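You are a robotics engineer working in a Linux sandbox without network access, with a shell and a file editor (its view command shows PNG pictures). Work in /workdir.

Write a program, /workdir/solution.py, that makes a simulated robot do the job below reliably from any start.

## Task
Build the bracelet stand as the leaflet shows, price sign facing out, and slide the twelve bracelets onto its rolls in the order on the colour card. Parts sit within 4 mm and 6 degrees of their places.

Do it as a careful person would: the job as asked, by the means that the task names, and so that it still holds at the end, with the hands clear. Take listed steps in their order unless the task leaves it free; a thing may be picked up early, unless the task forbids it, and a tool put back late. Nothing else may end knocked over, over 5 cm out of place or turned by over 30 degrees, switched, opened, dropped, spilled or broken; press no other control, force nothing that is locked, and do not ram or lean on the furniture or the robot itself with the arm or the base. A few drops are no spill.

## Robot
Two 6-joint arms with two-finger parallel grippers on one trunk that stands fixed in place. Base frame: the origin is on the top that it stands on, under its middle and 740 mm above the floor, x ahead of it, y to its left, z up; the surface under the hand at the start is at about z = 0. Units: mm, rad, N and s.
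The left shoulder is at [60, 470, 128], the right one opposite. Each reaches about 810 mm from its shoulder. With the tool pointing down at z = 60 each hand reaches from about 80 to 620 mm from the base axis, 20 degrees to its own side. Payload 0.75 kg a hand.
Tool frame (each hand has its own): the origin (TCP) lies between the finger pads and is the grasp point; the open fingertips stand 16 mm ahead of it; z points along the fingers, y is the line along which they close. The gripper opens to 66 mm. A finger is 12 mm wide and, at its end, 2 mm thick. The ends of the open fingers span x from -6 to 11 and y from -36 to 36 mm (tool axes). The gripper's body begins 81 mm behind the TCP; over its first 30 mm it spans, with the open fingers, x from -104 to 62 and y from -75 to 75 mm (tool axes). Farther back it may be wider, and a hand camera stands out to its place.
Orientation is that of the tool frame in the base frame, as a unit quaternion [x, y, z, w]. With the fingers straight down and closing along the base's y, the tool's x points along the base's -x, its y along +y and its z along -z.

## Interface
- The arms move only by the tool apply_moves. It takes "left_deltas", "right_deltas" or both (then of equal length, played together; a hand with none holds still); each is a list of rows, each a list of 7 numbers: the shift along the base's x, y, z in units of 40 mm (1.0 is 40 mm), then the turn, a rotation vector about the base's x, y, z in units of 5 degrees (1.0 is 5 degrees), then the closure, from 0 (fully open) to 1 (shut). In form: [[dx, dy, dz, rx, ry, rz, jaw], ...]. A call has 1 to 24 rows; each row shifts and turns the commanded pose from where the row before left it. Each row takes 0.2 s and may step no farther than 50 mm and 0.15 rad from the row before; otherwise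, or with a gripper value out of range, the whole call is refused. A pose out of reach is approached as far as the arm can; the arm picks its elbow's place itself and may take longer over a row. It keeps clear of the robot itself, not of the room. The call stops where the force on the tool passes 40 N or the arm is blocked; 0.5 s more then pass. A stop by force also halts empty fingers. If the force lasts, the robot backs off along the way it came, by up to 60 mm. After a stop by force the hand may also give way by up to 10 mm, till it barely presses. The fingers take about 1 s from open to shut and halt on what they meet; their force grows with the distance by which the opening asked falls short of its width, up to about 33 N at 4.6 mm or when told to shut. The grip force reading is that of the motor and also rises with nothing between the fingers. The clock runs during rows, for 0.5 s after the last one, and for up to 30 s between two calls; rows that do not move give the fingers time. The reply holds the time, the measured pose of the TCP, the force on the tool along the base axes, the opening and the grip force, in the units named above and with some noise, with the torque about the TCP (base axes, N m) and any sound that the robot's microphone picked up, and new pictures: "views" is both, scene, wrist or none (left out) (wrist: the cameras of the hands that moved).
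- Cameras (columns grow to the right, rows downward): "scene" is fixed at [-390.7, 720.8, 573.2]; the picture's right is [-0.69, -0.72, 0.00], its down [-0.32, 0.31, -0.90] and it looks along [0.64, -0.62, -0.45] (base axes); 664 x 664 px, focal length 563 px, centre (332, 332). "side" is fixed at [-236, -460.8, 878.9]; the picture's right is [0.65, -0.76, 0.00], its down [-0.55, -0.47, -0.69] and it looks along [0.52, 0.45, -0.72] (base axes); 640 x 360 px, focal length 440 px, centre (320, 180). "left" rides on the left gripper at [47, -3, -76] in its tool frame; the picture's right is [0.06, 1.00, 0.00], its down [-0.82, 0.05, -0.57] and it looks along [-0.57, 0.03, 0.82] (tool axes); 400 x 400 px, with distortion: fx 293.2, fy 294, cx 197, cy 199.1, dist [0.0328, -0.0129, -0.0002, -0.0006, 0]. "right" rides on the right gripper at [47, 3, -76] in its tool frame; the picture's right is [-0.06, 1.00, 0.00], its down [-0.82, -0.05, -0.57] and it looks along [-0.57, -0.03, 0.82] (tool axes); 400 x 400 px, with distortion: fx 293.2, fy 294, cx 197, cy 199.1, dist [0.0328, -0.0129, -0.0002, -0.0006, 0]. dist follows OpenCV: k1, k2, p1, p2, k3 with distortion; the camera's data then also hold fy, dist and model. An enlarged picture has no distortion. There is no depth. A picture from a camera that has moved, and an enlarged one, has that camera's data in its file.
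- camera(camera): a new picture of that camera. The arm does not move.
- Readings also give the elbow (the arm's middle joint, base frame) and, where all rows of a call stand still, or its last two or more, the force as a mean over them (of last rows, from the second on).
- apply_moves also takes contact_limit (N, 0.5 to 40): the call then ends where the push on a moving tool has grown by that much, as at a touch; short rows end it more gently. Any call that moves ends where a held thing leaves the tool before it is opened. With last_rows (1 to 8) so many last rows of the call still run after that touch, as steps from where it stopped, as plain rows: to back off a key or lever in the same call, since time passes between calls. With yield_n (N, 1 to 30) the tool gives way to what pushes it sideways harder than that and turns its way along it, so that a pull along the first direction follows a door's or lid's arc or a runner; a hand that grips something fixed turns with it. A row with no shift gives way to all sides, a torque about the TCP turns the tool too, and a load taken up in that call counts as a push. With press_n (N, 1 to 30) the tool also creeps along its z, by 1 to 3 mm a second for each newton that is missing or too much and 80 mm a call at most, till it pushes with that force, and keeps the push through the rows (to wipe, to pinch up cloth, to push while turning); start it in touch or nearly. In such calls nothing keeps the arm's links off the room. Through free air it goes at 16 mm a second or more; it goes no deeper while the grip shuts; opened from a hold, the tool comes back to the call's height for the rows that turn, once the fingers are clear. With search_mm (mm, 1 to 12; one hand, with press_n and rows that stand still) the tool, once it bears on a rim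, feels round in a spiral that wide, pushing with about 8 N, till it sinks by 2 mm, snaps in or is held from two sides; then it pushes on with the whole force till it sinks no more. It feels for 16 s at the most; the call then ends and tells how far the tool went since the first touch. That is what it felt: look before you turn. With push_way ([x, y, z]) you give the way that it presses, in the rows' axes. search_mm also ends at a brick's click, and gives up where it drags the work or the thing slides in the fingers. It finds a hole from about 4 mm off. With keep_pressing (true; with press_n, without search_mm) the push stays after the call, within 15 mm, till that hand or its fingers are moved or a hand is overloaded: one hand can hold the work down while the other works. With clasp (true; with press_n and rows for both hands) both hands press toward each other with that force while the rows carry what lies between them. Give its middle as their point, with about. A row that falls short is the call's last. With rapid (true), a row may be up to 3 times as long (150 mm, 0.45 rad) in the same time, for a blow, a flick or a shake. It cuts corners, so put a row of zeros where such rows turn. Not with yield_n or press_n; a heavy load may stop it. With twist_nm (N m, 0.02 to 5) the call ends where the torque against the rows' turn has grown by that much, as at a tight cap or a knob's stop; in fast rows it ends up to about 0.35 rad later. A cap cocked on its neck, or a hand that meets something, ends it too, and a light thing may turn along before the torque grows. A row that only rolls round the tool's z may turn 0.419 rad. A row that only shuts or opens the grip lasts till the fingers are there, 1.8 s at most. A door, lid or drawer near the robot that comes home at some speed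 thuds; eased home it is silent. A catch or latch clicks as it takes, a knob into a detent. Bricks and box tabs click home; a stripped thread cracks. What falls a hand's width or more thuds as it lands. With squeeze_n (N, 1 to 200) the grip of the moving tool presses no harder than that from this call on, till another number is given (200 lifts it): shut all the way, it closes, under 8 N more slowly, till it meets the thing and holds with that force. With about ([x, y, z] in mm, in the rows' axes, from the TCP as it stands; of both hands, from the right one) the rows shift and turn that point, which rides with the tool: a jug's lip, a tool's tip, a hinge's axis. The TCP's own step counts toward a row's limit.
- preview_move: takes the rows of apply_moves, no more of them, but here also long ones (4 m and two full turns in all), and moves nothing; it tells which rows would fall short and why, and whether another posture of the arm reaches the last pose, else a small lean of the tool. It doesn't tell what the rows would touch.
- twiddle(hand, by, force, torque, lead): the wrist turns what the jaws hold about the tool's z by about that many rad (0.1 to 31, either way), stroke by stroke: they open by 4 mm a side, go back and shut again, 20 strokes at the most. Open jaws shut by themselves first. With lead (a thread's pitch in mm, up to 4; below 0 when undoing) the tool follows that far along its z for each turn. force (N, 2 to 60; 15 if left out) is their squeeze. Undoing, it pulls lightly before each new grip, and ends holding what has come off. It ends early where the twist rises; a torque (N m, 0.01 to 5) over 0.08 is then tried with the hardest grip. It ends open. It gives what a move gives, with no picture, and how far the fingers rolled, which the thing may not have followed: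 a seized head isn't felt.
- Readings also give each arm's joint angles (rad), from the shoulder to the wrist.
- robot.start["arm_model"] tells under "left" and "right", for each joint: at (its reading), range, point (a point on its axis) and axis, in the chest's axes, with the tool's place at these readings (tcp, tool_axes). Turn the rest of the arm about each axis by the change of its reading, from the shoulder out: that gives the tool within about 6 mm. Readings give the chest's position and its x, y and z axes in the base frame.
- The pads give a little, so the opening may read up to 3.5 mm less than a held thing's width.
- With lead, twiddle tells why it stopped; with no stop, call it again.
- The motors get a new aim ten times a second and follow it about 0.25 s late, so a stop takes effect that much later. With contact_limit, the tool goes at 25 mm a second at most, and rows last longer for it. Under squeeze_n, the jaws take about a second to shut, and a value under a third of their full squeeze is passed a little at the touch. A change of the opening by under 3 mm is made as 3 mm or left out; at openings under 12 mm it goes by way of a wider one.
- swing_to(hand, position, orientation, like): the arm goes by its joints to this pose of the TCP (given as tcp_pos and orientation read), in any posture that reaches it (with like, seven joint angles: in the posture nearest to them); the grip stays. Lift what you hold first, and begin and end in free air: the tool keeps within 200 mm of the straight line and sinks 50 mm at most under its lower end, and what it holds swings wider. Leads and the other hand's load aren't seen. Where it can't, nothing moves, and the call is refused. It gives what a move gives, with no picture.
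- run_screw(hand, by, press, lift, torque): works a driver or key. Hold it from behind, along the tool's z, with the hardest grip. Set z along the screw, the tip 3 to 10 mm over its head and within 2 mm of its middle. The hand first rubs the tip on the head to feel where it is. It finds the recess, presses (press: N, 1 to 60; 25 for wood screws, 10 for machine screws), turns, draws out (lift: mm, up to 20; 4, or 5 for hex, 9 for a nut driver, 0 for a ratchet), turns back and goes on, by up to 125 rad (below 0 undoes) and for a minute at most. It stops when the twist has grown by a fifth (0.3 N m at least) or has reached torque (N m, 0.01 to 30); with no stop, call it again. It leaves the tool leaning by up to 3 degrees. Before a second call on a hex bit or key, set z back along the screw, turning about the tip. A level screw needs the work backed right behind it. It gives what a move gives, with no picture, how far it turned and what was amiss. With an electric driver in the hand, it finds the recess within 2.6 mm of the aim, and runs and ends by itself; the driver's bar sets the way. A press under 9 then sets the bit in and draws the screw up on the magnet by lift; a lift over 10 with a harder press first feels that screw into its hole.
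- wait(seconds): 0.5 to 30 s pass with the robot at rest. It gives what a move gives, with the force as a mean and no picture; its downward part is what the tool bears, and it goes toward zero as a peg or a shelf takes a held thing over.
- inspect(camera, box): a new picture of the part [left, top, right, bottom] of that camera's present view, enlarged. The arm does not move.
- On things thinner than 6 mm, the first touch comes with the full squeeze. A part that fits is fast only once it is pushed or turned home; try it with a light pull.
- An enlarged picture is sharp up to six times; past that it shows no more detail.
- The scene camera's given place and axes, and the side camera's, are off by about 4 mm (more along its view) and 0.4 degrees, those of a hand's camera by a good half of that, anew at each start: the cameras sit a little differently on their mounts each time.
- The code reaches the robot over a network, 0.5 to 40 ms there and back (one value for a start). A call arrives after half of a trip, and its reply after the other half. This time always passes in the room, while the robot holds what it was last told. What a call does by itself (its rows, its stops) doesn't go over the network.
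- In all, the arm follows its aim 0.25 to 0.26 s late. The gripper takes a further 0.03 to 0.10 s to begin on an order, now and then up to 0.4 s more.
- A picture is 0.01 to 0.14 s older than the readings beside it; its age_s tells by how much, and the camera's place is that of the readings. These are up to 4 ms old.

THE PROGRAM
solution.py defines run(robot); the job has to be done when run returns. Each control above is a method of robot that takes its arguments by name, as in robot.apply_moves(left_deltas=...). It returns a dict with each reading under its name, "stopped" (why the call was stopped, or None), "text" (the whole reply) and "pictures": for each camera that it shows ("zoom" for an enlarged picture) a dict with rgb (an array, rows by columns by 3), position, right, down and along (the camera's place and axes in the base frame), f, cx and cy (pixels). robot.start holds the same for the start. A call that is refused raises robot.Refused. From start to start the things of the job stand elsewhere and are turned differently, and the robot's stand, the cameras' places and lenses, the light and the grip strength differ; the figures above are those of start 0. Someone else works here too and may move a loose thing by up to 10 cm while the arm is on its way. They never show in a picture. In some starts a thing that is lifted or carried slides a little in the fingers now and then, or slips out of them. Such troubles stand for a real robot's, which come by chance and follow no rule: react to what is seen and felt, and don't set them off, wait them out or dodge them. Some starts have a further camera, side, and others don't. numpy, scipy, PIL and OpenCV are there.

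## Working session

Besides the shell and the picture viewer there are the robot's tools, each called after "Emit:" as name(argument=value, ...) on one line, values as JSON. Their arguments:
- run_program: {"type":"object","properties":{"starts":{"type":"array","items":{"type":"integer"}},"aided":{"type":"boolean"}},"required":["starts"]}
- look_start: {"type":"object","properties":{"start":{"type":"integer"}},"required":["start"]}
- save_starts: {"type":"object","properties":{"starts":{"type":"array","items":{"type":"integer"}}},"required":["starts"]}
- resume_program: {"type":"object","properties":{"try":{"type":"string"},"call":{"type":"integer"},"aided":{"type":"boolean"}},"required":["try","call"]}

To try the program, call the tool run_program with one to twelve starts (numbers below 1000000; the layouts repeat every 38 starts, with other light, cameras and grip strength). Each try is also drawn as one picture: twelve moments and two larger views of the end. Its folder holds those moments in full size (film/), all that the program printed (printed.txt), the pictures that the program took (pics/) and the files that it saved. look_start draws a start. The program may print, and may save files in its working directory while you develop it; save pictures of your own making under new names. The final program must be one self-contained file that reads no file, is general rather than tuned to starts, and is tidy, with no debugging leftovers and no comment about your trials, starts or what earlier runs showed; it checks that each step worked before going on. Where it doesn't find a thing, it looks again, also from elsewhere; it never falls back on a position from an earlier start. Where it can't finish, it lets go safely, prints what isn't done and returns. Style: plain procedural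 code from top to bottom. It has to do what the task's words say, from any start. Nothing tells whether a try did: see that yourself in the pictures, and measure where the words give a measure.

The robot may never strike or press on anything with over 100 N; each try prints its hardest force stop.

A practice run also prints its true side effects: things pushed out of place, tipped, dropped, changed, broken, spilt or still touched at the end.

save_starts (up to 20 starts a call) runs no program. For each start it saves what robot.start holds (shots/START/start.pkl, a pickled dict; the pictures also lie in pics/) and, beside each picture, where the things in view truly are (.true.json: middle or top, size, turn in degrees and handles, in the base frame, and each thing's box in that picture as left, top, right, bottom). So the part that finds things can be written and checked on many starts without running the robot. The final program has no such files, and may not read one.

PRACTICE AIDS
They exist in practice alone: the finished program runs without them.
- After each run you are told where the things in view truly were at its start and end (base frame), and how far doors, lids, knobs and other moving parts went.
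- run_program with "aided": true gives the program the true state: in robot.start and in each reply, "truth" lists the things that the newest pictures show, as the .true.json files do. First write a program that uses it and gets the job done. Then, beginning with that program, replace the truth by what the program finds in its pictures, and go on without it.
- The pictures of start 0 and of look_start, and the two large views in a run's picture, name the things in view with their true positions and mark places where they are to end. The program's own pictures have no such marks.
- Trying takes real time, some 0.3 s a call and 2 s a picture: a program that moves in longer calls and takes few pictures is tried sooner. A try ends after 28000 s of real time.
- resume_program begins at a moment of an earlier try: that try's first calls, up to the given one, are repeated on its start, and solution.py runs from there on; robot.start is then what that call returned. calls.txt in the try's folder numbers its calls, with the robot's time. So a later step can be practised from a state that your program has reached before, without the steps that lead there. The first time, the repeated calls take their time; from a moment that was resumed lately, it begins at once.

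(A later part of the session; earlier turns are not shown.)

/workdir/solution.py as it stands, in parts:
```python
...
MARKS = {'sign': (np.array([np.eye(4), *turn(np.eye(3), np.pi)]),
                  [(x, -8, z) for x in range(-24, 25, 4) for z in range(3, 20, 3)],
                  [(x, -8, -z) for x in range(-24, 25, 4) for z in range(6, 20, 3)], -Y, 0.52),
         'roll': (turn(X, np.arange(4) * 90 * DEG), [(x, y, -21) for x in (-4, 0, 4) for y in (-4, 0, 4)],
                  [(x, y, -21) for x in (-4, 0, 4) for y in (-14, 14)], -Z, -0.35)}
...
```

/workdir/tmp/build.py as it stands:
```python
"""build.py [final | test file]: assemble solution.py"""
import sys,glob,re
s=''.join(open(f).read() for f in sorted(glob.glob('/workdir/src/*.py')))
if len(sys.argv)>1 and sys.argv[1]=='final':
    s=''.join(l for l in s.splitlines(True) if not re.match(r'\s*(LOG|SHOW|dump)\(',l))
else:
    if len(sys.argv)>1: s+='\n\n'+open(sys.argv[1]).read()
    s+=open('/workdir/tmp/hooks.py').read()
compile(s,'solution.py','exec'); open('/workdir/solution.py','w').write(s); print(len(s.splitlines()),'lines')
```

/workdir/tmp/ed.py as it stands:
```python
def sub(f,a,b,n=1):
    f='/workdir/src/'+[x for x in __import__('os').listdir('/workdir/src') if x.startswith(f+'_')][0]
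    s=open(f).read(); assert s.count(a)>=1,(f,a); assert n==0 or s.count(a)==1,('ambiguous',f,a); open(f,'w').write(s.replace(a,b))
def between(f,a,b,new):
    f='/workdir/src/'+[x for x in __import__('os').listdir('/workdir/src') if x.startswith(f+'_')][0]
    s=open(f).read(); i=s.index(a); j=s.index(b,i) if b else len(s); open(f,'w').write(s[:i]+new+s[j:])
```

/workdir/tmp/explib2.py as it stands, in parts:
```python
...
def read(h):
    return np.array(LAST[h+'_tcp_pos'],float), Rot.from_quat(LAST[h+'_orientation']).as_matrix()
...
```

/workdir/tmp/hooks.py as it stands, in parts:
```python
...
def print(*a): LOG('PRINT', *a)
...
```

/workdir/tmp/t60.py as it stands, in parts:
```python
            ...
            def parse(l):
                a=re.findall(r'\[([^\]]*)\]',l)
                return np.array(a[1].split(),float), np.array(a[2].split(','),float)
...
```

View /workdir/tmp/o.png

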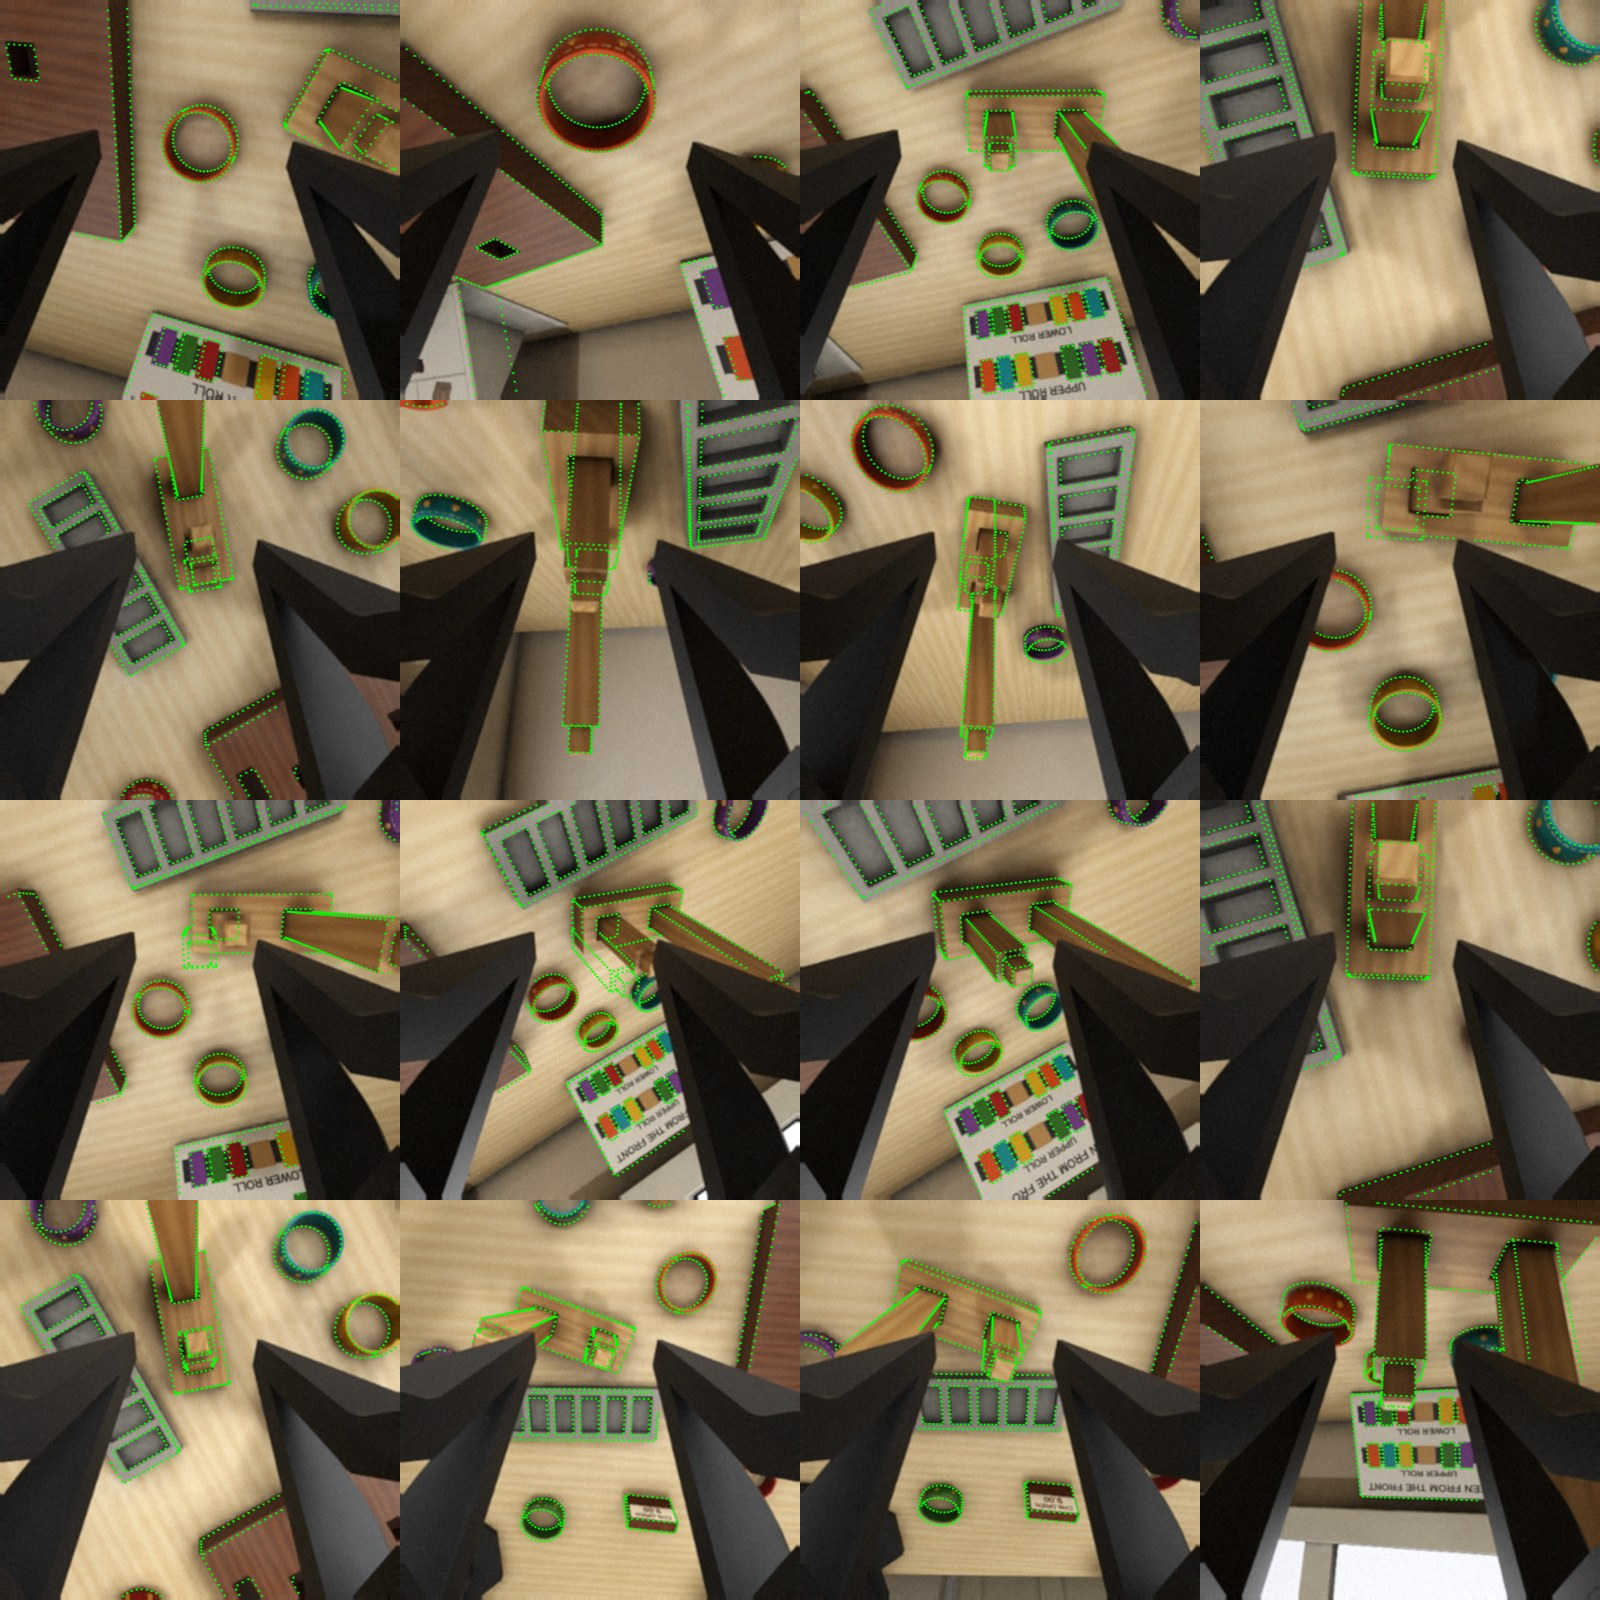

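```bash
cd /workdir; d=runs/060_start375; head -c 1500 $d/printed.txt; ls -la $d/out.txt; grep -n "not where\|Looking for\|refit short post\|==" $d/out.txt | head -40 | cut -c1-170; cat src/h_grasp.py
```

```text
-rw-r--r-- 1 agent agent 48160 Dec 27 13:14 runs/060_start375/out.txt
159:[61]    refit short post [ 1.35 -0.73  0.54 -0.09  0.33 -0.87] share 0.93 paint 0.97 doubt 0.88
170:[83] == short post 
173:[85]    refit short post [-1.56  0.91 -0.13  0.45 -0.08  0.42] share 0.87 paint 0.79 doubt 1.06
175:[88]    refit short post [-6.24  2.74  1.09 -0.12 -0.43 -1.76] share 0.55 paint 0.94 doubt 1.01
177:[88] PRINT Trying again: the short post is not where it was
181:[92]    refit short post [ -9.12 -19.45   0.01   0.11  -0.04  -0.83] share 0.60 paint 0.57 doubt 1.16
183:[95]    refit short post [ 1.09 -2.02 -2.95  0.41 -0.91 -4.55] share 0.58 paint 0.97 doubt 1.04
185:[95] PRINT Trying again: the short post is not where it was
189:[99]    refit short post [14.93 -5.92 -0.14 -0.04 -0.69  3.15] share 0.62 paint 0.98 doubt 1.11
191:[101]    refit short post [-0.35  6.6   3.09 -0.18 -0.04 -2.2 ] share 0.49 paint 0.89 doubt 1.36
193:[101] PRINT Trying again: the short post is not where it was
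198:[105]    refit short post [-7.84  9.23 -0.05  0.   -0.05 -0.6 ] share 0.57 paint 0.90 doubt 1.16
200:[105] PRINT Trying again: the short post is not where it was
201:[107] PRINT Looking for the short post
203:[109]    refit short post [-2.59 27.59 -2.75  0.3   0.35 -4.02] share 0.92 paint 0.98 doubt 2.96
205:[111]    refit short post [ 0.1  -1.35 -0.21 -0.34 -0.07  1.49] share 0.92 paint 0.89 doubt 1.03
207:[113]    refit short post [-7.16  0.11  5.46 -0.55 -1.35 -0.18] share 0.59 paint 0.96 doubt 0.92
209:[113] PRINT Trying again: the short post is not where it was
212:[117]    refit short post [ -1.08 -18.85  -0.05   0.01  -0.03   1.74] share 0.57 paint 0.89 doubt 1.16
214:[117] PRINT Trying again: the short post is not where it was
215:[119] PRINT Looking for the short post
217:[121]    refit short post [-2.15 -0.81 -0.58  0.08  0.35  1.43] share 0.82 paint 0.98 doubt 4.17
221:[123]    refit short post [-1.23 -0.63  0.24 -0.46  0.    0.22] share 0.79 paint 0.98 doubt 1.07
223:[126]    refit short post [ 4.38 -0.95  3.06 -0.28 -0.29 -1.33] share 0.91 paint 0.86 doubt 0.70
231:[137]    refit short post [ 1.9  -0.67  0.8   0.59 -0.07 -0.5 ] share 0.92 paint 0.99 doubt 0.13
232:[137]    refit short post [ 1.89 -0.65  0.8   0.54 -0.09 -0.5 ] share 0.92 paint 0.98 doubt 0.13
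242:[153]    refit short post [-0.67 -0.45  1.08  0.12 -0.41  0.52] share 0.92 paint 0.90 doubt 0.15
246:[155] == roll 
266:[177]    refit short post [0.08 0.62 0.03 0.43 0.25 0.39] share 0.83 paint 0.93 doubt 0.25
284:[198]    refit short post [ 0.05 -0.04  0.   -0.84  0.12 -1.28] share 0.96 paint 0.97 doubt 3.00
290:[200] == yellow bracelet -28
322:[233] == red bracelet 28
354:[266] == orange bracelet -50
424:[340] == green bracelet 50
457:[375] == teal bracelet -72
484:[408] == purple bracelet 72
518:[443] == tall post 
546:[477] == roll 
601:[551] == green bracelet -28
634:[588] == yellow bracelet 28


# ---------------------------------------------------------------- choosing a grasp

STAND_OFF = 60
LIFT = 45 * Z


def grasp(point, closing, pointing, tilt, depth, width, dislike=0.0):
    """A way to hold a thing: the tool's pose in the thing's frame, tilted about the line of closing."""
    pose = frame(point)
    pose[:3, :3] = np.c_[np.cross(closing, pointing), closing, pointing]
    return {'pose': pose @ turn(Y, tilt * DEG) @ frame((-2.5, 0, -depth)), 'width': width, 'dislike': dislike}


def post_grasps(heights):
    """Grasps for a post that stands, and shallower ones for a post that lies."""
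    return ([grasp(height * Z, Y, -Z, tilt, 4, 22, abs(abs(tilt) - 35) / 40 + rank * 0.3)
             for rank, height in enumerate(heights) for tilt in (0, 20, -20, 35, -35, 50, -50, 65, -65, 80, -80)]
            + [grasp(height * Z, Y, -Z, tilt, 8, 22, 4) for height in heights for tilt in (50, -50, 65, -65, 80, -80, 100, -100)])


GRASPS = {
    'short post': post_grasps((5, 18)),
    'tall post': post_grasps((5, 30, 55)),
    'roll': [grasp(2 * Z, Y, -Z, tilt, 4, 42, abs(tilt) / 45) for tilt in range(-45, 46, 15)]
    + [grasp(x * X, (0, np.cos(spin), np.sin(spin)), (0, np.sin(spin), -np.cos(spin)), tilt, 8, 36, 2 + abs(tilt) / 200)
       for x in (-30, 30) for tilt in (-45, -25, 0, 25, 45) for spin in np.arange(16) * 22.5 * DEG],
    'bracelet': [grasp(3.5 * np.cos(tilt * DEG) * X, Y, -X, tilt, 9, 56, abs(abs(tilt) - 25) / 45 + (0 < tilt < 50) * 1.5)
                 for tilt in range(-90, 91, 15)]
    + [grasp(4 * X + 26.5 * Y, Y, -X, tilt, 10, 3, 4) for tilt in (-40, -20, 0, 20, 40)],
    'sign': [grasp(14 * Z, side * X, -Z, tilt, 11, 60, abs(tilt) / 90 + 0.6 * (side > 0))
             for side in (-1, 1) for tilt in range(-60, 61, 10)]
    + [grasp(12 * Z, side * Y, -Z, tilt, 8, 16, 1.3) for side in (-1, 1) for tilt in range(-60, 61, 15)],
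}
# The turns after which a thing looks and fits as before.
QUARTERS = turn(Z, np.arange(4) * 90 * DEG)
SPINS = turn(X, np.arange(24) * 15 * DEG)
SYMMETRY = {'short post': QUARTERS, 'tall post': QUARTERS, 'roll': QUARTERS[::2], 'sign': QUARTERS[:1],
            'bracelet': np.concatenate([SPINS, QUARTERS[2] @ SPINS])}


def opening_for(width):
    return min(66, width + 20)


def padded_balls(opening):
    """The gripper's balls, grown by how far each strays when the hand is tilted to right what it holds."""
    balls = hand_balls(opening)
    balls[:, 3] += 0.06 * (norm(balls[:, :3], axis=1) - 40).clip(0)
    return balls


def effort(hand, tools, width, carry, things, leeway=0):
    """How awkward it is to grip or let go at tool poses; the load comes or goes along carry.

    A leeway of 1 uses up the margins that a plan keeps for a thing that lies a little off in the hand.
    """
    cost = np.full(len(tools), np.inf)
    shares = np.array([0, 0.25, 0.6, 1])[:, None, None]
    empty, loaded = (inverse(hand, ways) for ways in (tools @ frame(-STAND_OFF * shares * Z), frame(shares * carry) @ tools))
    both = np.concatenate([empty, loaded])
    room = joint_room(both).min(0)
    able = (room > -0.08 * leeway) & (np.ptp(both, axis=0).max(1) < 1.3)
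    for arm, posture in DEAD_ENDS:
        able &= (arm != hand) | (np.abs(both - posture).max(2).min(0) > 0.3)
    if able.any():
        clear = np.minimum(*[clearance(hand, q[:, able].reshape(-1, 6), padded_balls(opening), things, False).reshape(4, -1).min(0)
                             for q, opening in ((empty, opening_for(width)), (loaded, width + 4))])
        q = empty[0, able]
        cost[able] = (np.where(clear > 0.5 - 2 * leeway, 4 / (clear.clip(0.5) + 1), np.inf) + 5 * (0.45 - room[able]).clip(0)
                      + 0.15 * np.abs(q[:, 3]) + 0.1 * np.abs(q[:, 5]))
    return cost


def fits(kind, option):
    """Whether nothing but the pads touches a thing that is held in this way."""
    balls = hand_balls(option['width'] + 4)
    return (distance_to({'kind': kind, 'pose': inv(option['pose'])}, balls[:, :3]) > balls[:, 3]).all()


def best_grasp(hand, thing, lift, place, carry, leeway):
    """The cheapest way for a hand to take a thing and bring it to a place: its cost and the grasp."""
    turns, best = SYMMETRY[thing['kind']], (np.inf, None)
    others = all_but(thing, held_by(hand))
    for option in sorted(GRASPS[thing['kind']], key=lambda option: option['dislike']):
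        if option['dislike'] > best[0] or not fits(thing['kind'], option):
            continue
        tools = thing['pose'] @ turns @ option['pose']
        taking = effort(hand, tools, option['width'], lift, others, leeway)
        taking += sum(1.5 * (norm(difference(tool, tools)[:, 3:], axis=1) < 0.5) for tool in thing['failed grasps'])
        cost = option['dislike'] + taking.min()
        if cost < best[0]:
            cost += effort(hand, place @ turns @ option['pose'], option['width'], carry, others).min()
        if cost < best[0]:
            best = cost, dict(option, pose=turns[taking.argmin()] @ option['pose'])
    return best
```

```bash
cd /workdir/tmp; PYTHONPATH=. python3 - <<'E'
from ed import sub
sub('i', "(230, 290), (40, 55) if thing['kind'] in MARKS else (55, 70, 82), pictures)", "(230, 290), (55, 70, 82) if thing['kind'] == 'bracelet' else (40, 55), pictures)")
E
cd ..; grep -n "55, 70, 82" src/*.py; python3 tmp/build.py final; python3 tmp/unused.py; wc -l solution.py; grep -n "LOG\|SHOW\|dump\|open(\|truth" solution.py; python3 -c "import ast;ast.parse(open('solution.py').read())"; cp solution.py tmp/final_061.py
```

```text
src/i_watch.py:238:        view_things(hand, [(points_in(thing), thing)], (230, 290), (55, 70, 82) if thing['kind'] == 'bracelet' else (40, 55), pictures)
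2064 lines
unused local read_card vote
undefined []
longest 136 over 130: 13
[]
2064 solution.py
```

Emit:
run_program(starts=[380,383,387,391,396,400,405,413,414,417])

```text
start 380: the program ran to its end; ended at 1959 s after 929 calls; force stops 0; side effects: none; picture: runs/061_start380/film.png
truly, at the start (base frame, mm): weighted stand base middle [547.0, 102.0, 15.0], turned 96.0 degrees; short oak post middle [443.0, 362.0, 57.0], turned -71.0 degrees; velvet roll middle [395.0, -150.0, 21.0], turned -90.0 degrees; studded bracelet middle [540.0, 421.0, 10.0], turned -75.0 degrees; studded bracelet middle [104.0, 121.0, 10.0], turned -16.0 degrees; studded bracelet middle [362.0, 84.0, 10.0], turned -116.0 degrees; studded bracelet middle [153.0, 4.0, 10.0], turned 39.0 degrees; studded bracelet middle [396.0, -26.0, 10.0], turned 106.0 degrees; studded bracelet middle [142.0, -96.0, 10.0], turned -134.0 degrees; tall oak post middle [421.0, 422.0, 95.0], turned -71.0 degrees; velvet roll middle [477.0, -220.0, 21.0], turned -102.0 degrees; studded bracelet middle [285.0, 483.0, 10.0], turned 23.0 degrees; studded bracelet middle [341.0, 188.0, 10.0], turned 167.0 degrees; studded bracelet middle [255.0, 398.0, 10.0], turned -154.0 degrees; studded bracelet middle [382.0, -313.0, 10.0], turned -17.0 degrees; studded bracelet middle [254.0, -341.0, 10.0], turned 164.0 degrees
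truly, at the end (base frame, mm): weighted stand base middle [338.0, 87.0, 15.0], turned 130.0 degrees; short oak post middle [365.0, 109.0, 61.0], turned 41.0 degrees; velvet roll middle [365.0, 109.0, 116.0], turned -49.0 degrees; studded bracelet middle [257.0, 82.0, 184.0], turned 130.0 degrees; studded bracelet middle [243.0, 99.0, 184.0], turned 131.0 degrees; studded bracelet middle [271.0, 65.0, 184.0], turned -50.0 degrees; studded bracelet middle [335.0, -12.0, 184.0], turned -51.0 degrees; studded bracelet middle [307.0, 23.0, 184.0], turned -50.0 degrees; studded bracelet middle [320.0, 7.0, 184.0], turned -52.0 degrees; tall oak post middle [288.0, 45.0, 99.0], turned -140.0 degrees; velvet roll middle [288.0, 45.0, 191.0], turned -50.0 degrees; studded bracelet middle [346.0, 130.0, 109.0], turned 131.0 degrees; studded bracelet middle [318.0, 163.0, 109.0], turned -48.0 degrees; studded bracelet middle [332.0, 147.0, 109.0], turned 131.0 degrees; studded bracelet middle [384.0, 87.0, 109.0], turned -49.0 degrees; studded bracelet middle [411.0, 56.0, 109.0], turned -49.0 degrees
Moving the orange bracelet to a handier spot.
Moving the yellow bracelet to a handier spot.
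Moving the purple bracelet to a handier spot.
Looking for the base
Trying again: the teal bracelet is not where it was
Moving the yellow bracelet to a handier spot.
Trying again: the sign is not where it was
Looking for the sign
Moving the sign to a handier spot.
The stand is built.

start 383: the program ran to its end; ended at 1712 s after 766 calls; force stops 0; side effects: none; picture: runs/061_start383/film.png
truly, at the start (base frame, mm): weighted stand base middle [395.0, 100.0, 15.0], turned -90.0 degrees; short oak post middle [524.0, 347.0, 57.0], turned -101.0 degrees; velvet roll middle [394.0, -233.0, 21.0], turned -90.0 degrees; studded bracelet middle [535.0, 230.0, 10.0], turned -26.0 degrees; studded bracelet middle [183.0, 366.0, 10.0], turned -25.0 degrees; studded bracelet middle [384.0, 475.0, 10.0], turned 30.0 degrees; studded bracelet middle [336.0, -10.0, 10.0], turned 178.0 degrees; studded bracelet middle [315.0, -282.0, 10.0], turned 81.0 degrees; studded bracelet middle [95.0, -113.0, 10.0], turned -16.0 degrees; tall oak post middle [536.0, 409.0, 95.0], turned -101.0 degrees; velvet roll middle [472.0, -171.0, 21.0], turned -91.0 degrees; studded bracelet middle [169.0, 223.0, 10.0], turned 16.0 degrees; studded bracelet middle [426.0, 267.0, 10.0], turned 173.0 degrees; studded bracelet middle [299.0, 543.0, 10.0], turned 168.0 degrees; studded bracelet middle [141.0, -285.0, 10.0], turned -125.0 degrees; studded bracelet middle [194.0, 26.0, 10.0], turned -7.0 degrees
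truly, at the end (base frame, mm): weighted stand base middle [395.0, 100.0, 15.0], turned -90.0 degrees; short oak post middle [360.0, 100.0, 61.0], turned 180.0 degrees; velvet roll middle [360.0, 100.0, 116.0], turned -91.0 degrees; studded bracelet middle [460.0, 50.0, 184.0], turned 90.0 degrees; studded bracelet middle [360.0, 149.0, 109.0], turned 89.0 degrees; studded bracelet middle [360.0, 128.0, 109.0], turned 90.0 degrees; studded bracelet middle [360.0, 73.0, 109.0], turned -91.0 degrees; studded bracelet middle [359.0, 50.0, 109.0], turned -90.0 degrees; studded bracelet middle [359.0, 26.0, 109.0], turned -91.0 degrees; tall oak post middle [460.0, 100.0, 99.0], turned 90.0 degrees; velvet roll middle [460.0, 100.0, 191.0], turned -89.0 degrees; studded bracelet middle [459.0, 172.0, 184.0], turned 91.0 degrees; studded bracelet middle [459.0, 149.0, 184.0], turned 91.0 degrees; studded bracelet middle [459.0, 128.0, 184.0], turned 91.0 degrees; studded bracelet middle [460.0, 73.0, 184.0], turned -89.0 degrees; studded bracelet middle [361.0, 171.0, 109.0], turned 89.0 degrees
Moving the red bracelet to a handier spot.
Moving the roll to a handier spot.
Moving the teal bracelet to a handier spot.
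Trying again: the teal bracelet is not where it was
Looking for the teal bracelet
The stand is built.

start 387: the program ran to its end; ended at 1646 s after 740 calls; force stops 0; side effects: none; picture: runs/061_start387/film.png
truly, at the start (base frame, mm): weighted stand base middle [371.0, -71.0, 15.0], turned -93.0 degrees; short oak post middle [531.0, 85.0, 57.0], turned -65.0 degrees; velvet roll middle [395.0, -350.0, 21.0], turned -90.0 degrees; studded bracelet middle [399.0, 224.0, 10.0], turned -168.0 degrees; studded bracelet middle [134.0, 119.0, 10.0], turned -63.0 degrees; studded bracelet middle [385.0, 142.0, 10.0], turned 44.0 degrees; studded bracelet middle [460.0, -261.0, 10.0], turned -1.0 degrees; studded bracelet middle [345.0, -505.0, 10.0], turned -179.0 degrees; studded bracelet middle [72.0, -329.0, 10.0], turned -78.0 degrees; tall oak post middle [503.0, 142.0, 95.0], turned -65.0 degrees; velvet roll middle [457.0, -416.0, 21.0], turned 92.0 degrees; studded bracelet middle [170.0, 305.0, 10.0], turned -169.0 degrees; studded bracelet middle [424.0, 60.0, 10.0], turned -113.0 degrees; studded bracelet middle [556.0, -35.0, 10.0], turned 83.0 degrees; studded bracelet middle [250.0, -551.0, 10.0], turned 164.0 degrees; studded bracelet middle [101.0, -187.0, 10.0], turned -60.0 degrees
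truly, at the end (base frame, mm): weighted stand base middle [371.0, -71.0, 15.0], turned -93.0 degrees; short oak post middle [336.0, -69.0, 61.0], turned 177.0 degrees; velvet roll middle [337.0, -69.0, 116.0], turned -93.0 degrees; studded bracelet middle [341.0, 3.0, 109.0], turned 87.0 degrees; studded bracelet middle [340.0, -20.0, 109.0], turned 85.0 degrees; studded bracelet middle [338.0, -41.0, 109.0], turned 87.0 degrees; studded bracelet middle [335.0, -97.0, 109.0], turned -93.0 degrees; studded bracelet middle [334.0, -120.0, 109.0], turned -93.0 degrees; studded bracelet middle [333.0, -140.0, 109.0], turned -93.0 degrees; tall oak post middle [437.0, -74.0, 99.0], turned 177.0 degrees; velvet roll middle [436.0, -74.0, 191.0], turned -93.0 degrees; studded bracelet middle [440.0, -4.0, 184.0], turned 87.0 degrees; studded bracelet middle [439.0, -25.0, 184.0], turned 87.0 degrees; studded bracelet middle [438.0, -48.0, 184.0], turned -93.0 degrees; studded bracelet middle [435.0, -101.0, 184.0], turned -94.0 degrees; studded bracelet middle [434.0, -124.0, 184.0], turned -94.0 degrees
Moving the green bracelet to a handier spot.
Trying again: the red bracelet is not where it was
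Looking for the red bracelet
The stand is built.

start 391: the program ran to its end; ended at 1767 s after 809 calls; force stops 0; side effects: none; picture: runs/061_start391/film.png
truly, at the start (base frame, mm): weighted stand base middle [481.0, 22.0, 15.0], turned 180.0 degrees; short oak post middle [474.0, 197.0, 57.0], turned -110.0 degrees; velvet roll middle [395.0, -250.0, 21.0], turned -90.0 degrees; studded bracelet middle [554.0, 387.0, 10.0], turned 80.0 degrees; studded bracelet middle [470.0, 420.0, 10.0], turned 92.0 degrees; studded bracelet middle [387.0, 188.0, 10.0], turned -118.0 degrees; studded bracelet middle [358.0, 35.0, 10.0], turned -95.0 degrees; studded bracelet middle [189.0, -326.0, 10.0], turned -173.0 degrees; studded bracelet middle [299.0, -188.0, 28.0], turned 176.0 degrees; tall oak post middle [496.0, 257.0, 95.0], turned -110.0 degrees; velvet roll middle [483.0, -307.0, 21.0], turned -77.0 degrees; studded bracelet middle [236.0, 415.0, 10.0], turned -155.0 degrees; studded bracelet middle [378.0, 353.0, 10.0], turned -111.0 degrees; studded bracelet middle [184.0, 273.0, 10.0], turned -122.0 degrees; studded bracelet middle [132.0, -240.0, 32.0], turned -122.0 degrees; studded bracelet middle [303.0, -407.0, 10.0], turned -77.0 degrees
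truly, at the end (base frame, mm): weighted stand base middle [357.0, -9.0, 15.0], turned -112.0 degrees; short oak post middle [325.0, 4.0, 61.0], turned 68.0 degrees; velvet roll middle [325.0, 4.0, 116.0], turned -113.0 degrees; studded bracelet middle [352.0, 69.0, 109.0], turned 67.0 degrees; studded bracelet middle [344.0, 51.0, 109.0], turned 68.0 degrees; studded bracelet middle [335.0, 30.0, 109.0], turned 67.0 degrees; studded bracelet middle [314.0, -21.0, 109.0], turned 67.0 degrees; studded bracelet middle [306.0, -41.0, 109.0], turned -112.0 degrees; studded bracelet middle [297.0, -62.0, 109.0], turned -112.0 degrees; tall oak post middle [418.0, -33.0, 99.0], turned -22.0 degrees; velvet roll middle [417.0, -33.0, 191.0], turned -112.0 degrees; studded bracelet middle [444.0, 35.0, 184.0], turned 68.0 degrees; studded bracelet middle [436.0, 13.0, 184.0], turned 68.0 degrees; studded bracelet middle [428.0, -7.0, 184.0], turned 68.0 degrees; studded bracelet middle [407.0, -59.0, 184.0], turned 68.0 degrees; studded bracelet middle [399.0, -79.0, 184.0], turned -112.0 degrees
Moving the red bracelet to a handier spot.
Trying again: the red bracelet is not where it was
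Moving the red bracelet to a handier spot.
Moving the orange bracelet to a handier spot.
Looking for the base
Moving the sign to a handier spot.
The stand is built.

start 396: the program ran to its end; ended at 1739 s after 806 calls; force stops 0; side effects: none; picture: runs/061_start396/film.png
truly, at the start (base frame, mm): weighted stand base middle [395.0, 0.0, 15.0], turned -90.0 degrees; short oak post middle [448.0, 273.0, 57.0], turned -92.0 degrees; velvet roll middle [395.0, -250.0, 21.0], turned -90.0 degrees; studded bracelet middle [178.0, 254.0, 10.0], turned -35.0 degrees; studded bracelet middle [368.0, 343.0, 10.0], turned 148.0 degrees; studded bracelet middle [471.0, 157.0, 10.0], turned 169.0 degrees; studded bracelet middle [332.0, -104.0, 10.0], turned -97.0 degrees; studded bracelet middle [327.0, -390.0, 10.0], turned 26.0 degrees; studded bracelet middle [229.0, -226.0, 10.0], turned 11.0 degrees; tall oak post middle [451.0, 337.0, 95.0], turned -92.0 degrees; velvet roll middle [482.0, -256.0, 21.0], turned -89.0 degrees; studded bracelet middle [368.0, 103.0, 10.0], turned 152.0 degrees; studded bracelet middle [211.0, 75.0, 10.0], turned -116.0 degrees; studded bracelet middle [169.0, 369.0, 10.0], turned -130.0 degrees; studded bracelet middle [155.0, -308.0, 10.0], turned 15.0 degrees; studded bracelet middle [430.0, -115.0, 10.0], turned 9.0 degrees
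truly, at the end (base frame, mm): weighted stand base middle [395.0, 0.0, 15.0], turned -90.0 degrees; short oak post middle [360.0, 0.0, 61.0], turned 180.0 degrees; velvet roll middle [360.0, 0.0, 116.0], turned 90.0 degrees; studded bracelet middle [360.0, 71.0, 109.0], turned 90.0 degrees; studded bracelet middle [360.0, 51.0, 109.0], turned 90.0 degrees; studded bracelet middle [360.0, 29.0, 109.0], turned 91.0 degrees; studded bracelet middle [459.0, 72.0, 184.0], turned 91.0 degrees; studded bracelet middle [359.0, -49.0, 109.0], turned -90.0 degrees; studded bracelet middle [359.0, -71.0, 109.0], turned -91.0 degrees; tall oak post middle [460.0, 0.0, 99.0], turned -90.0 degrees; velvet roll middle [460.0, 0.0, 191.0], turned -90.0 degrees; studded bracelet middle [360.0, -27.0, 109.0], turned 90.0 degrees; studded bracelet middle [460.0, 49.0, 184.0], turned 91.0 degrees; studded bracelet middle [460.0, 29.0, 184.0], turned 90.0 degrees; studded bracelet middle [460.0, -26.0, 184.0], turned -90.0 degrees; studded bracelet middle [460.0, -49.0, 184.0], turned -90.0 degrees
Moving the red bracelet to a handier spot.
Moving the teal bracelet to a handier spot.
Moving the red bracelet to a handier spot.
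Moving the sign to a handier spot.
Moving the sign to a handier spot.
The stand is built.

start 400: the program ran to its end; ended at 1479 s after 680 calls; force stops 0; side effects: none; picture: runs/061_start400/film.png
truly, at the start (base frame, mm): weighted stand base middle [378.0, 1.0, 15.0], turned -86.0 degrees; short oak post middle [499.0, 241.0, 57.0], turned -89.0 degrees; velvet roll middle [395.0, -250.0, 21.0], turned -90.0 degrees; studded bracelet middle [515.0, 139.0, 10.0], turned -7.0 degrees; studded bracelet middle [193.0, 291.0, 10.0], turned 175.0 degrees; studded bracelet middle [178.0, 146.0, 10.0], turned -165.0 degrees; studded bracelet middle [251.0, -460.0, 10.0], turned -176.0 degrees; studded bracelet middle [473.0, -127.0, 10.0], turned 53.0 degrees; studded bracelet middle [365.0, -394.0, 10.0], turned -173.0 degrees; tall oak post middle [498.0, 305.0, 95.0], turned -89.0 degrees; velvet roll middle [482.0, -331.0, 21.0], turned -75.0 degrees; studded bracelet middle [324.0, 411.0, 10.0], turned -62.0 degrees; studded bracelet middle [383.0, 126.0, 10.0], turned 1.0 degrees; studded bracelet middle [415.0, 335.0, 10.0], turned -173.0 degrees; studded bracelet middle [348.0, -120.0, 10.0], turned 76.0 degrees; studded bracelet middle [509.0, -195.0, 10.0], turned -52.0 degrees
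truly, at the end (base frame, mm): weighted stand base middle [378.0, 1.0, 15.0], turned -86.0 degrees; short oak post middle [343.0, -2.0, 61.0], turned -86.0 degrees; velvet roll middle [343.0, -1.0, 116.0], turned -86.0 degrees; studded bracelet middle [339.0, 70.0, 109.0], turned 94.0 degrees; studded bracelet middle [340.0, 48.0, 109.0], turned 95.0 degrees; studded bracelet middle [342.0, 26.0, 109.0], turned 94.0 degrees; studded bracelet middle [345.0, -30.0, 109.0], turned -86.0 degrees; studded bracelet middle [347.0, -52.0, 109.0], turned -86.0 degrees; studded bracelet middle [348.0, -73.0, 109.0], turned -86.0 degrees; tall oak post middle [443.0, 6.0, 99.0], turned -86.0 degrees; velvet roll middle [443.0, 6.0, 191.0], turned 94.0 degrees; studded bracelet middle [438.0, 78.0, 184.0], turned 94.0 degrees; studded bracelet middle [439.0, 56.0, 184.0], turned 94.0 degrees; studded bracelet middle [441.0, 34.0, 184.0], turned 95.0 degrees; studded bracelet middle [445.0, -22.0, 184.0], turned -86.0 degrees; studded bracelet middle [447.0, -44.0, 184.0], turned -87.0 degrees
Moving the yellow bracelet to a handier spot.
The stand is built.

start 405: the program ran to its end; ended at 1668 s after 746 calls; force stops 0; side effects: none; picture: runs/061_start405/film.png
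truly, at the start (base frame, mm): weighted stand base middle [395.0, 0.0, 15.0], turned -90.0 degrees; short oak post middle [476.0, 212.0, 57.0], turned -89.0 degrees; velvet roll middle [363.0, -205.0, 21.0], turned -93.0 degrees; studded bracelet middle [229.0, 50.0, 10.0], turned 138.0 degrees; studded bracelet middle [378.0, 197.0, 10.0], turned 40.0 degrees; studded bracelet middle [170.0, 174.0, 10.0], turned -139.0 degrees; studded bracelet middle [475.0, -231.0, 10.0], turned -151.0 degrees; studded bracelet middle [329.0, -355.0, 28.0], turned -44.0 degrees; studded bracelet middle [326.0, -452.0, 10.0], turned -156.0 degrees; tall oak post middle [475.0, 276.0, 95.0], turned -89.0 degrees; velvet roll middle [206.0, -352.0, 21.0], turned -88.0 degrees; studded bracelet middle [556.0, 185.0, 10.0], turned 132.0 degrees; studded bracelet middle [203.0, 315.0, 10.0], turned -166.0 degrees; studded bracelet middle [515.0, 122.0, 10.0], turned 4.0 degrees; studded bracelet middle [476.0, -123.0, 10.0], turned 140.0 degrees; studded bracelet middle [206.0, -81.0, 10.0], turned 59.0 degrees
truly, at the end (base frame, mm): weighted stand base middle [395.0, 0.0, 15.0], turned -90.0 degrees; short oak post middle [360.0, 0.0, 61.0], turned 180.0 degrees; velvet roll middle [460.0, 0.0, 191.0], turned -90.0 degrees; studded bracelet middle [360.0, 72.0, 109.0], turned 90.0 degrees; studded bracelet middle [360.0, 52.0, 109.0], turned 90.0 degrees; studded bracelet middle [360.0, 27.0, 109.0], turned 90.0 degrees; studded bracelet middle [360.0, -28.0, 109.0], turned -90.0 degrees; studded bracelet middle [360.0, -50.0, 109.0], turned -91.0 degrees; studded bracelet middle [360.0, -71.0, 109.0], turned -90.0 degrees; tall oak post middle [460.0, 0.0, 99.0], turned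 -90.0 degrees; velvet roll middle [360.0, 1.0, 116.0], turned 90.0 degrees; studded bracelet middle [460.0, 72.0, 184.0], turned 90.0 degrees; studded bracelet middle [461.0, 49.0, 184.0], turned 90.0 degrees; studded bracelet middle [460.0, 27.0, 184.0], turned 90.0 degrees; studded bracelet middle [460.0, -27.0, 184.0], turned -90.0 degrees; studded bracelet middle [460.0, -49.0, 184.0], turned -91.0 degrees
Moving the green bracelet to a handier spot.
Moving the red bracelet to a handier spot.
The stand is built.

start 413: the program ran to its end; ended at 1597 s after 748 calls; force stops 0; side effects: none; picture: runs/061_start413/film.png
truly, at the start (base frame, mm): weighted stand base middle [395.0, 0.0, 15.0], turned -90.0 degrees; short oak post middle [375.0, 222.0, 57.0], turned -109.0 degrees; velvet roll middle [402.0, -269.0, 21.0], turned -96.0 degrees; studded bracelet middle [518.0, 261.0, 10.0], turned -172.0 degrees; studded bracelet middle [410.0, 130.0, 10.0], turned -112.0 degrees; studded bracelet middle [532.0, 170.0, 10.0], turned 61.0 degrees; studded bracelet middle [93.0, -173.0, 10.0], turned -158.0 degrees; studded bracelet middle [290.0, -295.0, 32.0], turned -90.0 degrees; studded bracelet middle [308.0, -391.0, 10.0], turned 127.0 degrees; tall oak post middle [396.0, 283.0, 95.0], turned -109.0 degrees; velvet roll middle [470.0, -250.0, 21.0], turned -90.0 degrees; studded bracelet middle [201.0, 31.0, 10.0], turned -134.0 degrees; studded bracelet middle [339.0, 405.0, 10.0], turned 34.0 degrees; studded bracelet middle [135.0, 298.0, 10.0], turned 45.0 degrees; studded bracelet middle [132.0, -319.0, 10.0], turned 6.0 degrees; studded bracelet middle [234.0, -86.0, 10.0], turned -4.0 degrees
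truly, at the end (base frame, mm): weighted stand base middle [395.0, 0.0, 15.0], turned -90.0 degrees; short oak post middle [360.0, 0.0, 61.0], turned 90.0 degrees; velvet roll middle [360.0, 0.0, 116.0], turned -90.0 degrees; studded bracelet middle [360.0, 73.0, 109.0], turned 90.0 degrees; studded bracelet middle [360.0, 50.0, 109.0], turned 88.0 degrees; studded bracelet middle [360.0, 28.0, 109.0], turned 89.0 degrees; studded bracelet middle [360.0, -29.0, 109.0], turned -90.0 degrees; studded bracelet middle [360.0, -50.0, 109.0], turned 90.0 degrees; studded bracelet middle [360.0, -70.0, 109.0], turned -90.0 degrees; tall oak post middle [460.0, 0.0, 99.0], turned -90.0 degrees; velvet roll middle [460.0, 0.0, 191.0], turned -89.0 degrees; studded bracelet middle [459.0, 72.0, 184.0], turned 91.0 degrees; studded bracelet middle [459.0, 50.0, 184.0], turned 91.0 degrees; studded bracelet middle [459.0, 28.0, 184.0], turned 91.0 degrees; studded bracelet middle [460.0, -27.0, 184.0], turned -89.0 degrees; studded bracelet middle [460.0, -49.0, 184.0], turned -90.0 degrees
Moving the orange bracelet to a handier spot.
Trying again: the short post is not where it was
Moving the roll to a handier spot.
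Trying again: the sign is not where it was
Looking for the sign
The stand is built.

start 414: the program ran to its end; ended at 1578 s after 730 calls; force stops 0; side effects: none; picture: runs/061_start414/film.png
truly, at the start (base frame, mm): weighted stand base middle [400.0, 109.0, 15.0], turned -90.0 degrees; short oak post middle [529.0, 340.0, 57.0], turned -88.0 degrees; velvet roll middle [392.0, -156.0, 21.0], turned -87.0 degrees; studded bracelet middle [526.0, 227.0, 10.0], turned 148.0 degrees; studded bracelet middle [352.0, 416.0, 10.0], turned 150.0 degrees; studded bracelet middle [203.0, 489.0, 10.0], turned 13.0 degrees; studded bracelet middle [101.0, 38.0, 10.0], turned -135.0 degrees; studded bracelet middle [305.0, -165.0, 32.0], turned -93.0 degrees; studded bracelet middle [318.0, -343.0, 10.0], turned 61.0 degrees; tall oak post middle [527.0, 404.0, 95.0], turned -88.0 degrees; velvet roll middle [480.0, -122.0, 21.0], turned -91.0 degrees; studded bracelet middle [104.0, 284.0, 10.0], turned -81.0 degrees; studded bracelet middle [419.0, -20.0, 10.0], turned 6.0 degrees; studded bracelet middle [432.0, 414.0, 10.0], turned 40.0 degrees; studded bracelet middle [168.0, -154.0, 10.0], turned -30.0 degrees; studded bracelet middle [154.0, -260.0, 10.0], turned -151.0 degrees
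truly, at the end (base frame, mm): weighted stand base middle [400.0, 109.0, 15.0], turned -90.0 degrees; short oak post middle [365.0, 109.0, 61.0], turned 179.0 degrees; velvet roll middle [365.0, 109.0, 116.0], turned -91.0 degrees; studded bracelet middle [366.0, 181.0, 109.0], turned 90.0 degrees; studded bracelet middle [365.0, 159.0, 109.0], turned 90.0 degrees; studded bracelet middle [365.0, 136.0, 109.0], turned 89.0 degrees; studded bracelet middle [365.0, 80.0, 109.0], turned -91.0 degrees; studded bracelet middle [364.0, 60.0, 109.0], turned -91.0 degrees; studded bracelet middle [364.0, 36.0, 109.0], turned -91.0 degrees; tall oak post middle [465.0, 108.0, 99.0], turned -90.0 degrees; velvet roll middle [465.0, 109.0, 191.0], turned -90.0 degrees; studded bracelet middle [466.0, 182.0, 184.0], turned 90.0 degrees; studded bracelet middle [465.0, 157.0, 184.0], turned -90.0 degrees; studded bracelet middle [465.0, 137.0, 184.0], turned 90.0 degrees; studded bracelet middle [465.0, 82.0, 184.0], turned -91.0 degrees; studded bracelet middle [464.0, 60.0, 184.0], turned -91.0 degrees
Moving the teal bracelet to a handier spot.
Moving the purple bracelet to a handier spot.
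Trying again: the roll is not where it was
Looking for the roll
Moving the roll to a handier spot.
The stand is built.

start 417: the program ran to its end; ended at 1686 s after 787 calls; force stops 0; side effects: none; picture: runs/061_start417/film.png
truly, at the start (base frame, mm): weighted stand base middle [383.0, -120.0, 15.0], turned -81.0 degrees; short oak post middle [546.0, 38.0, 57.0], turned -90.0 degrees; velvet roll middle [408.0, -339.0, 21.0], turned -90.0 degrees; studded bracelet middle [130.0, 21.0, 10.0], turned -130.0 degrees; studded bracelet middle [467.0, 11.0, 10.0], turned -87.0 degrees; studded bracelet middle [127.0, 149.0, 10.0], turned -39.0 degrees; studded bracelet middle [196.0, -376.0, 10.0], turned 55.0 degrees; studded bracelet middle [217.0, -521.0, 10.0], turned 161.0 degrees; studded bracelet middle [132.0, -178.0, 10.0], turned 59.0 degrees; tall oak post middle [545.0, 102.0, 95.0], turned -90.0 degrees; velvet roll middle [478.0, -360.0, 21.0], turned -92.0 degrees; studded bracelet middle [434.0, 205.0, 10.0], turned -105.0 degrees; studded bracelet middle [440.0, 113.0, 10.0], turned 118.0 degrees; studded bracelet middle [376.0, 5.0, 10.0], turned -1.0 degrees; studded bracelet middle [379.0, -517.0, 10.0], turned 65.0 degrees; studded bracelet middle [302.0, -519.0, 10.0], turned -76.0 degrees
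truly, at the end (base frame, mm): weighted stand base middle [383.0, -120.0, 15.0], turned -81.0 degrees; short oak post middle [348.0, -125.0, 61.0], turned -171.0 degrees; velvet roll middle [348.0, -126.0, 116.0], turned -81.0 degrees; studded bracelet middle [337.0, -56.0, 109.0], turned 98.0 degrees; studded bracelet middle [340.0, -77.0, 109.0], turned 99.0 degrees; studded bracelet middle [343.0, -98.0, 109.0], turned 99.0 degrees; studded bracelet middle [352.0, -154.0, 109.0], turned -79.0 degrees; studded bracelet middle [356.0, -177.0, 109.0], turned -81.0 degrees; studded bracelet middle [359.0, -197.0, 109.0], turned -81.0 degrees; tall oak post middle [447.0, -111.0, 99.0], turned -171.0 degrees; velvet roll middle [447.0, -111.0, 191.0], turned 99.0 degrees; studded bracelet middle [435.0, -39.0, 184.0], turned 100.0 degrees; studded bracelet middle [439.0, -62.0, 184.0], turned 99.0 degrees; studded bracelet middle [442.0, -84.0, 184.0], turned 99.0 degrees; studded bracelet middle [451.0, -138.0, 184.0], turned -81.0 degrees; studded bracelet middle [454.0, -160.0, 184.0], turned -82.0 degrees
Moving the orange bracelet to a handier spot.
Trying again: the orange bracelet is not where it was
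Moving the orange bracelet to a handier spot.
Moving the orange bracelet to a handier spot.
Moving the orange bracelet to a handier spot.
Moving the sign to a handier spot.
Trying again: the sign does not go in
Trying again: the sign does not show in its socket
The stand is built.
```

```bash
cd /workdir; cat tmp/fin.py; python3 tmp/fin.py 061; cp tmp/o.png tmp/o_fin.png; python3 - <<'E'
from PIL import Image
im=Image.open('runs/061_start417/film.png'); print(im.size)
import os
print(sorted(os.listdir('runs/061_start417/film')))
E
```

```text
import sys,glob,os,cv2,numpy as np
tiles=[]
for pat in sys.argv[1:]:
  for d in sorted(glob.glob('/workdir/runs/%s*'%pat)):
    fs=sorted(glob.glob(d+'/pics/*.png'),key=lambda f:int(os.path.basename(f).split('_')[0]))
    for f in fs[-2:]:
        im=cv2.resize(cv2.imread(f),(300,300),interpolation=cv2.INTER_AREA)
        cv2.putText(im,d.split('_')[-1],(4,16),0,.6,(0,255,255),2); tiles.append(im)
while len(tiles)%4: tiles.append(tiles[0]*0)
cv2.imwrite('/workdir/tmp/o.png',np.vstack([np.hstack(tiles[i:i+4]) for i in range(0,len(tiles),4)]))
(1280, 1000)
['00_0s.png', '01_42s.png', '02_101s.png', '03_179s.png', '04_256s.png', '05_410s.png', '06_567s.png', '07_869s.png', '08_1022s.png', '09_1197s.png', '10_1482s.png', '11_1686s.png']
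```

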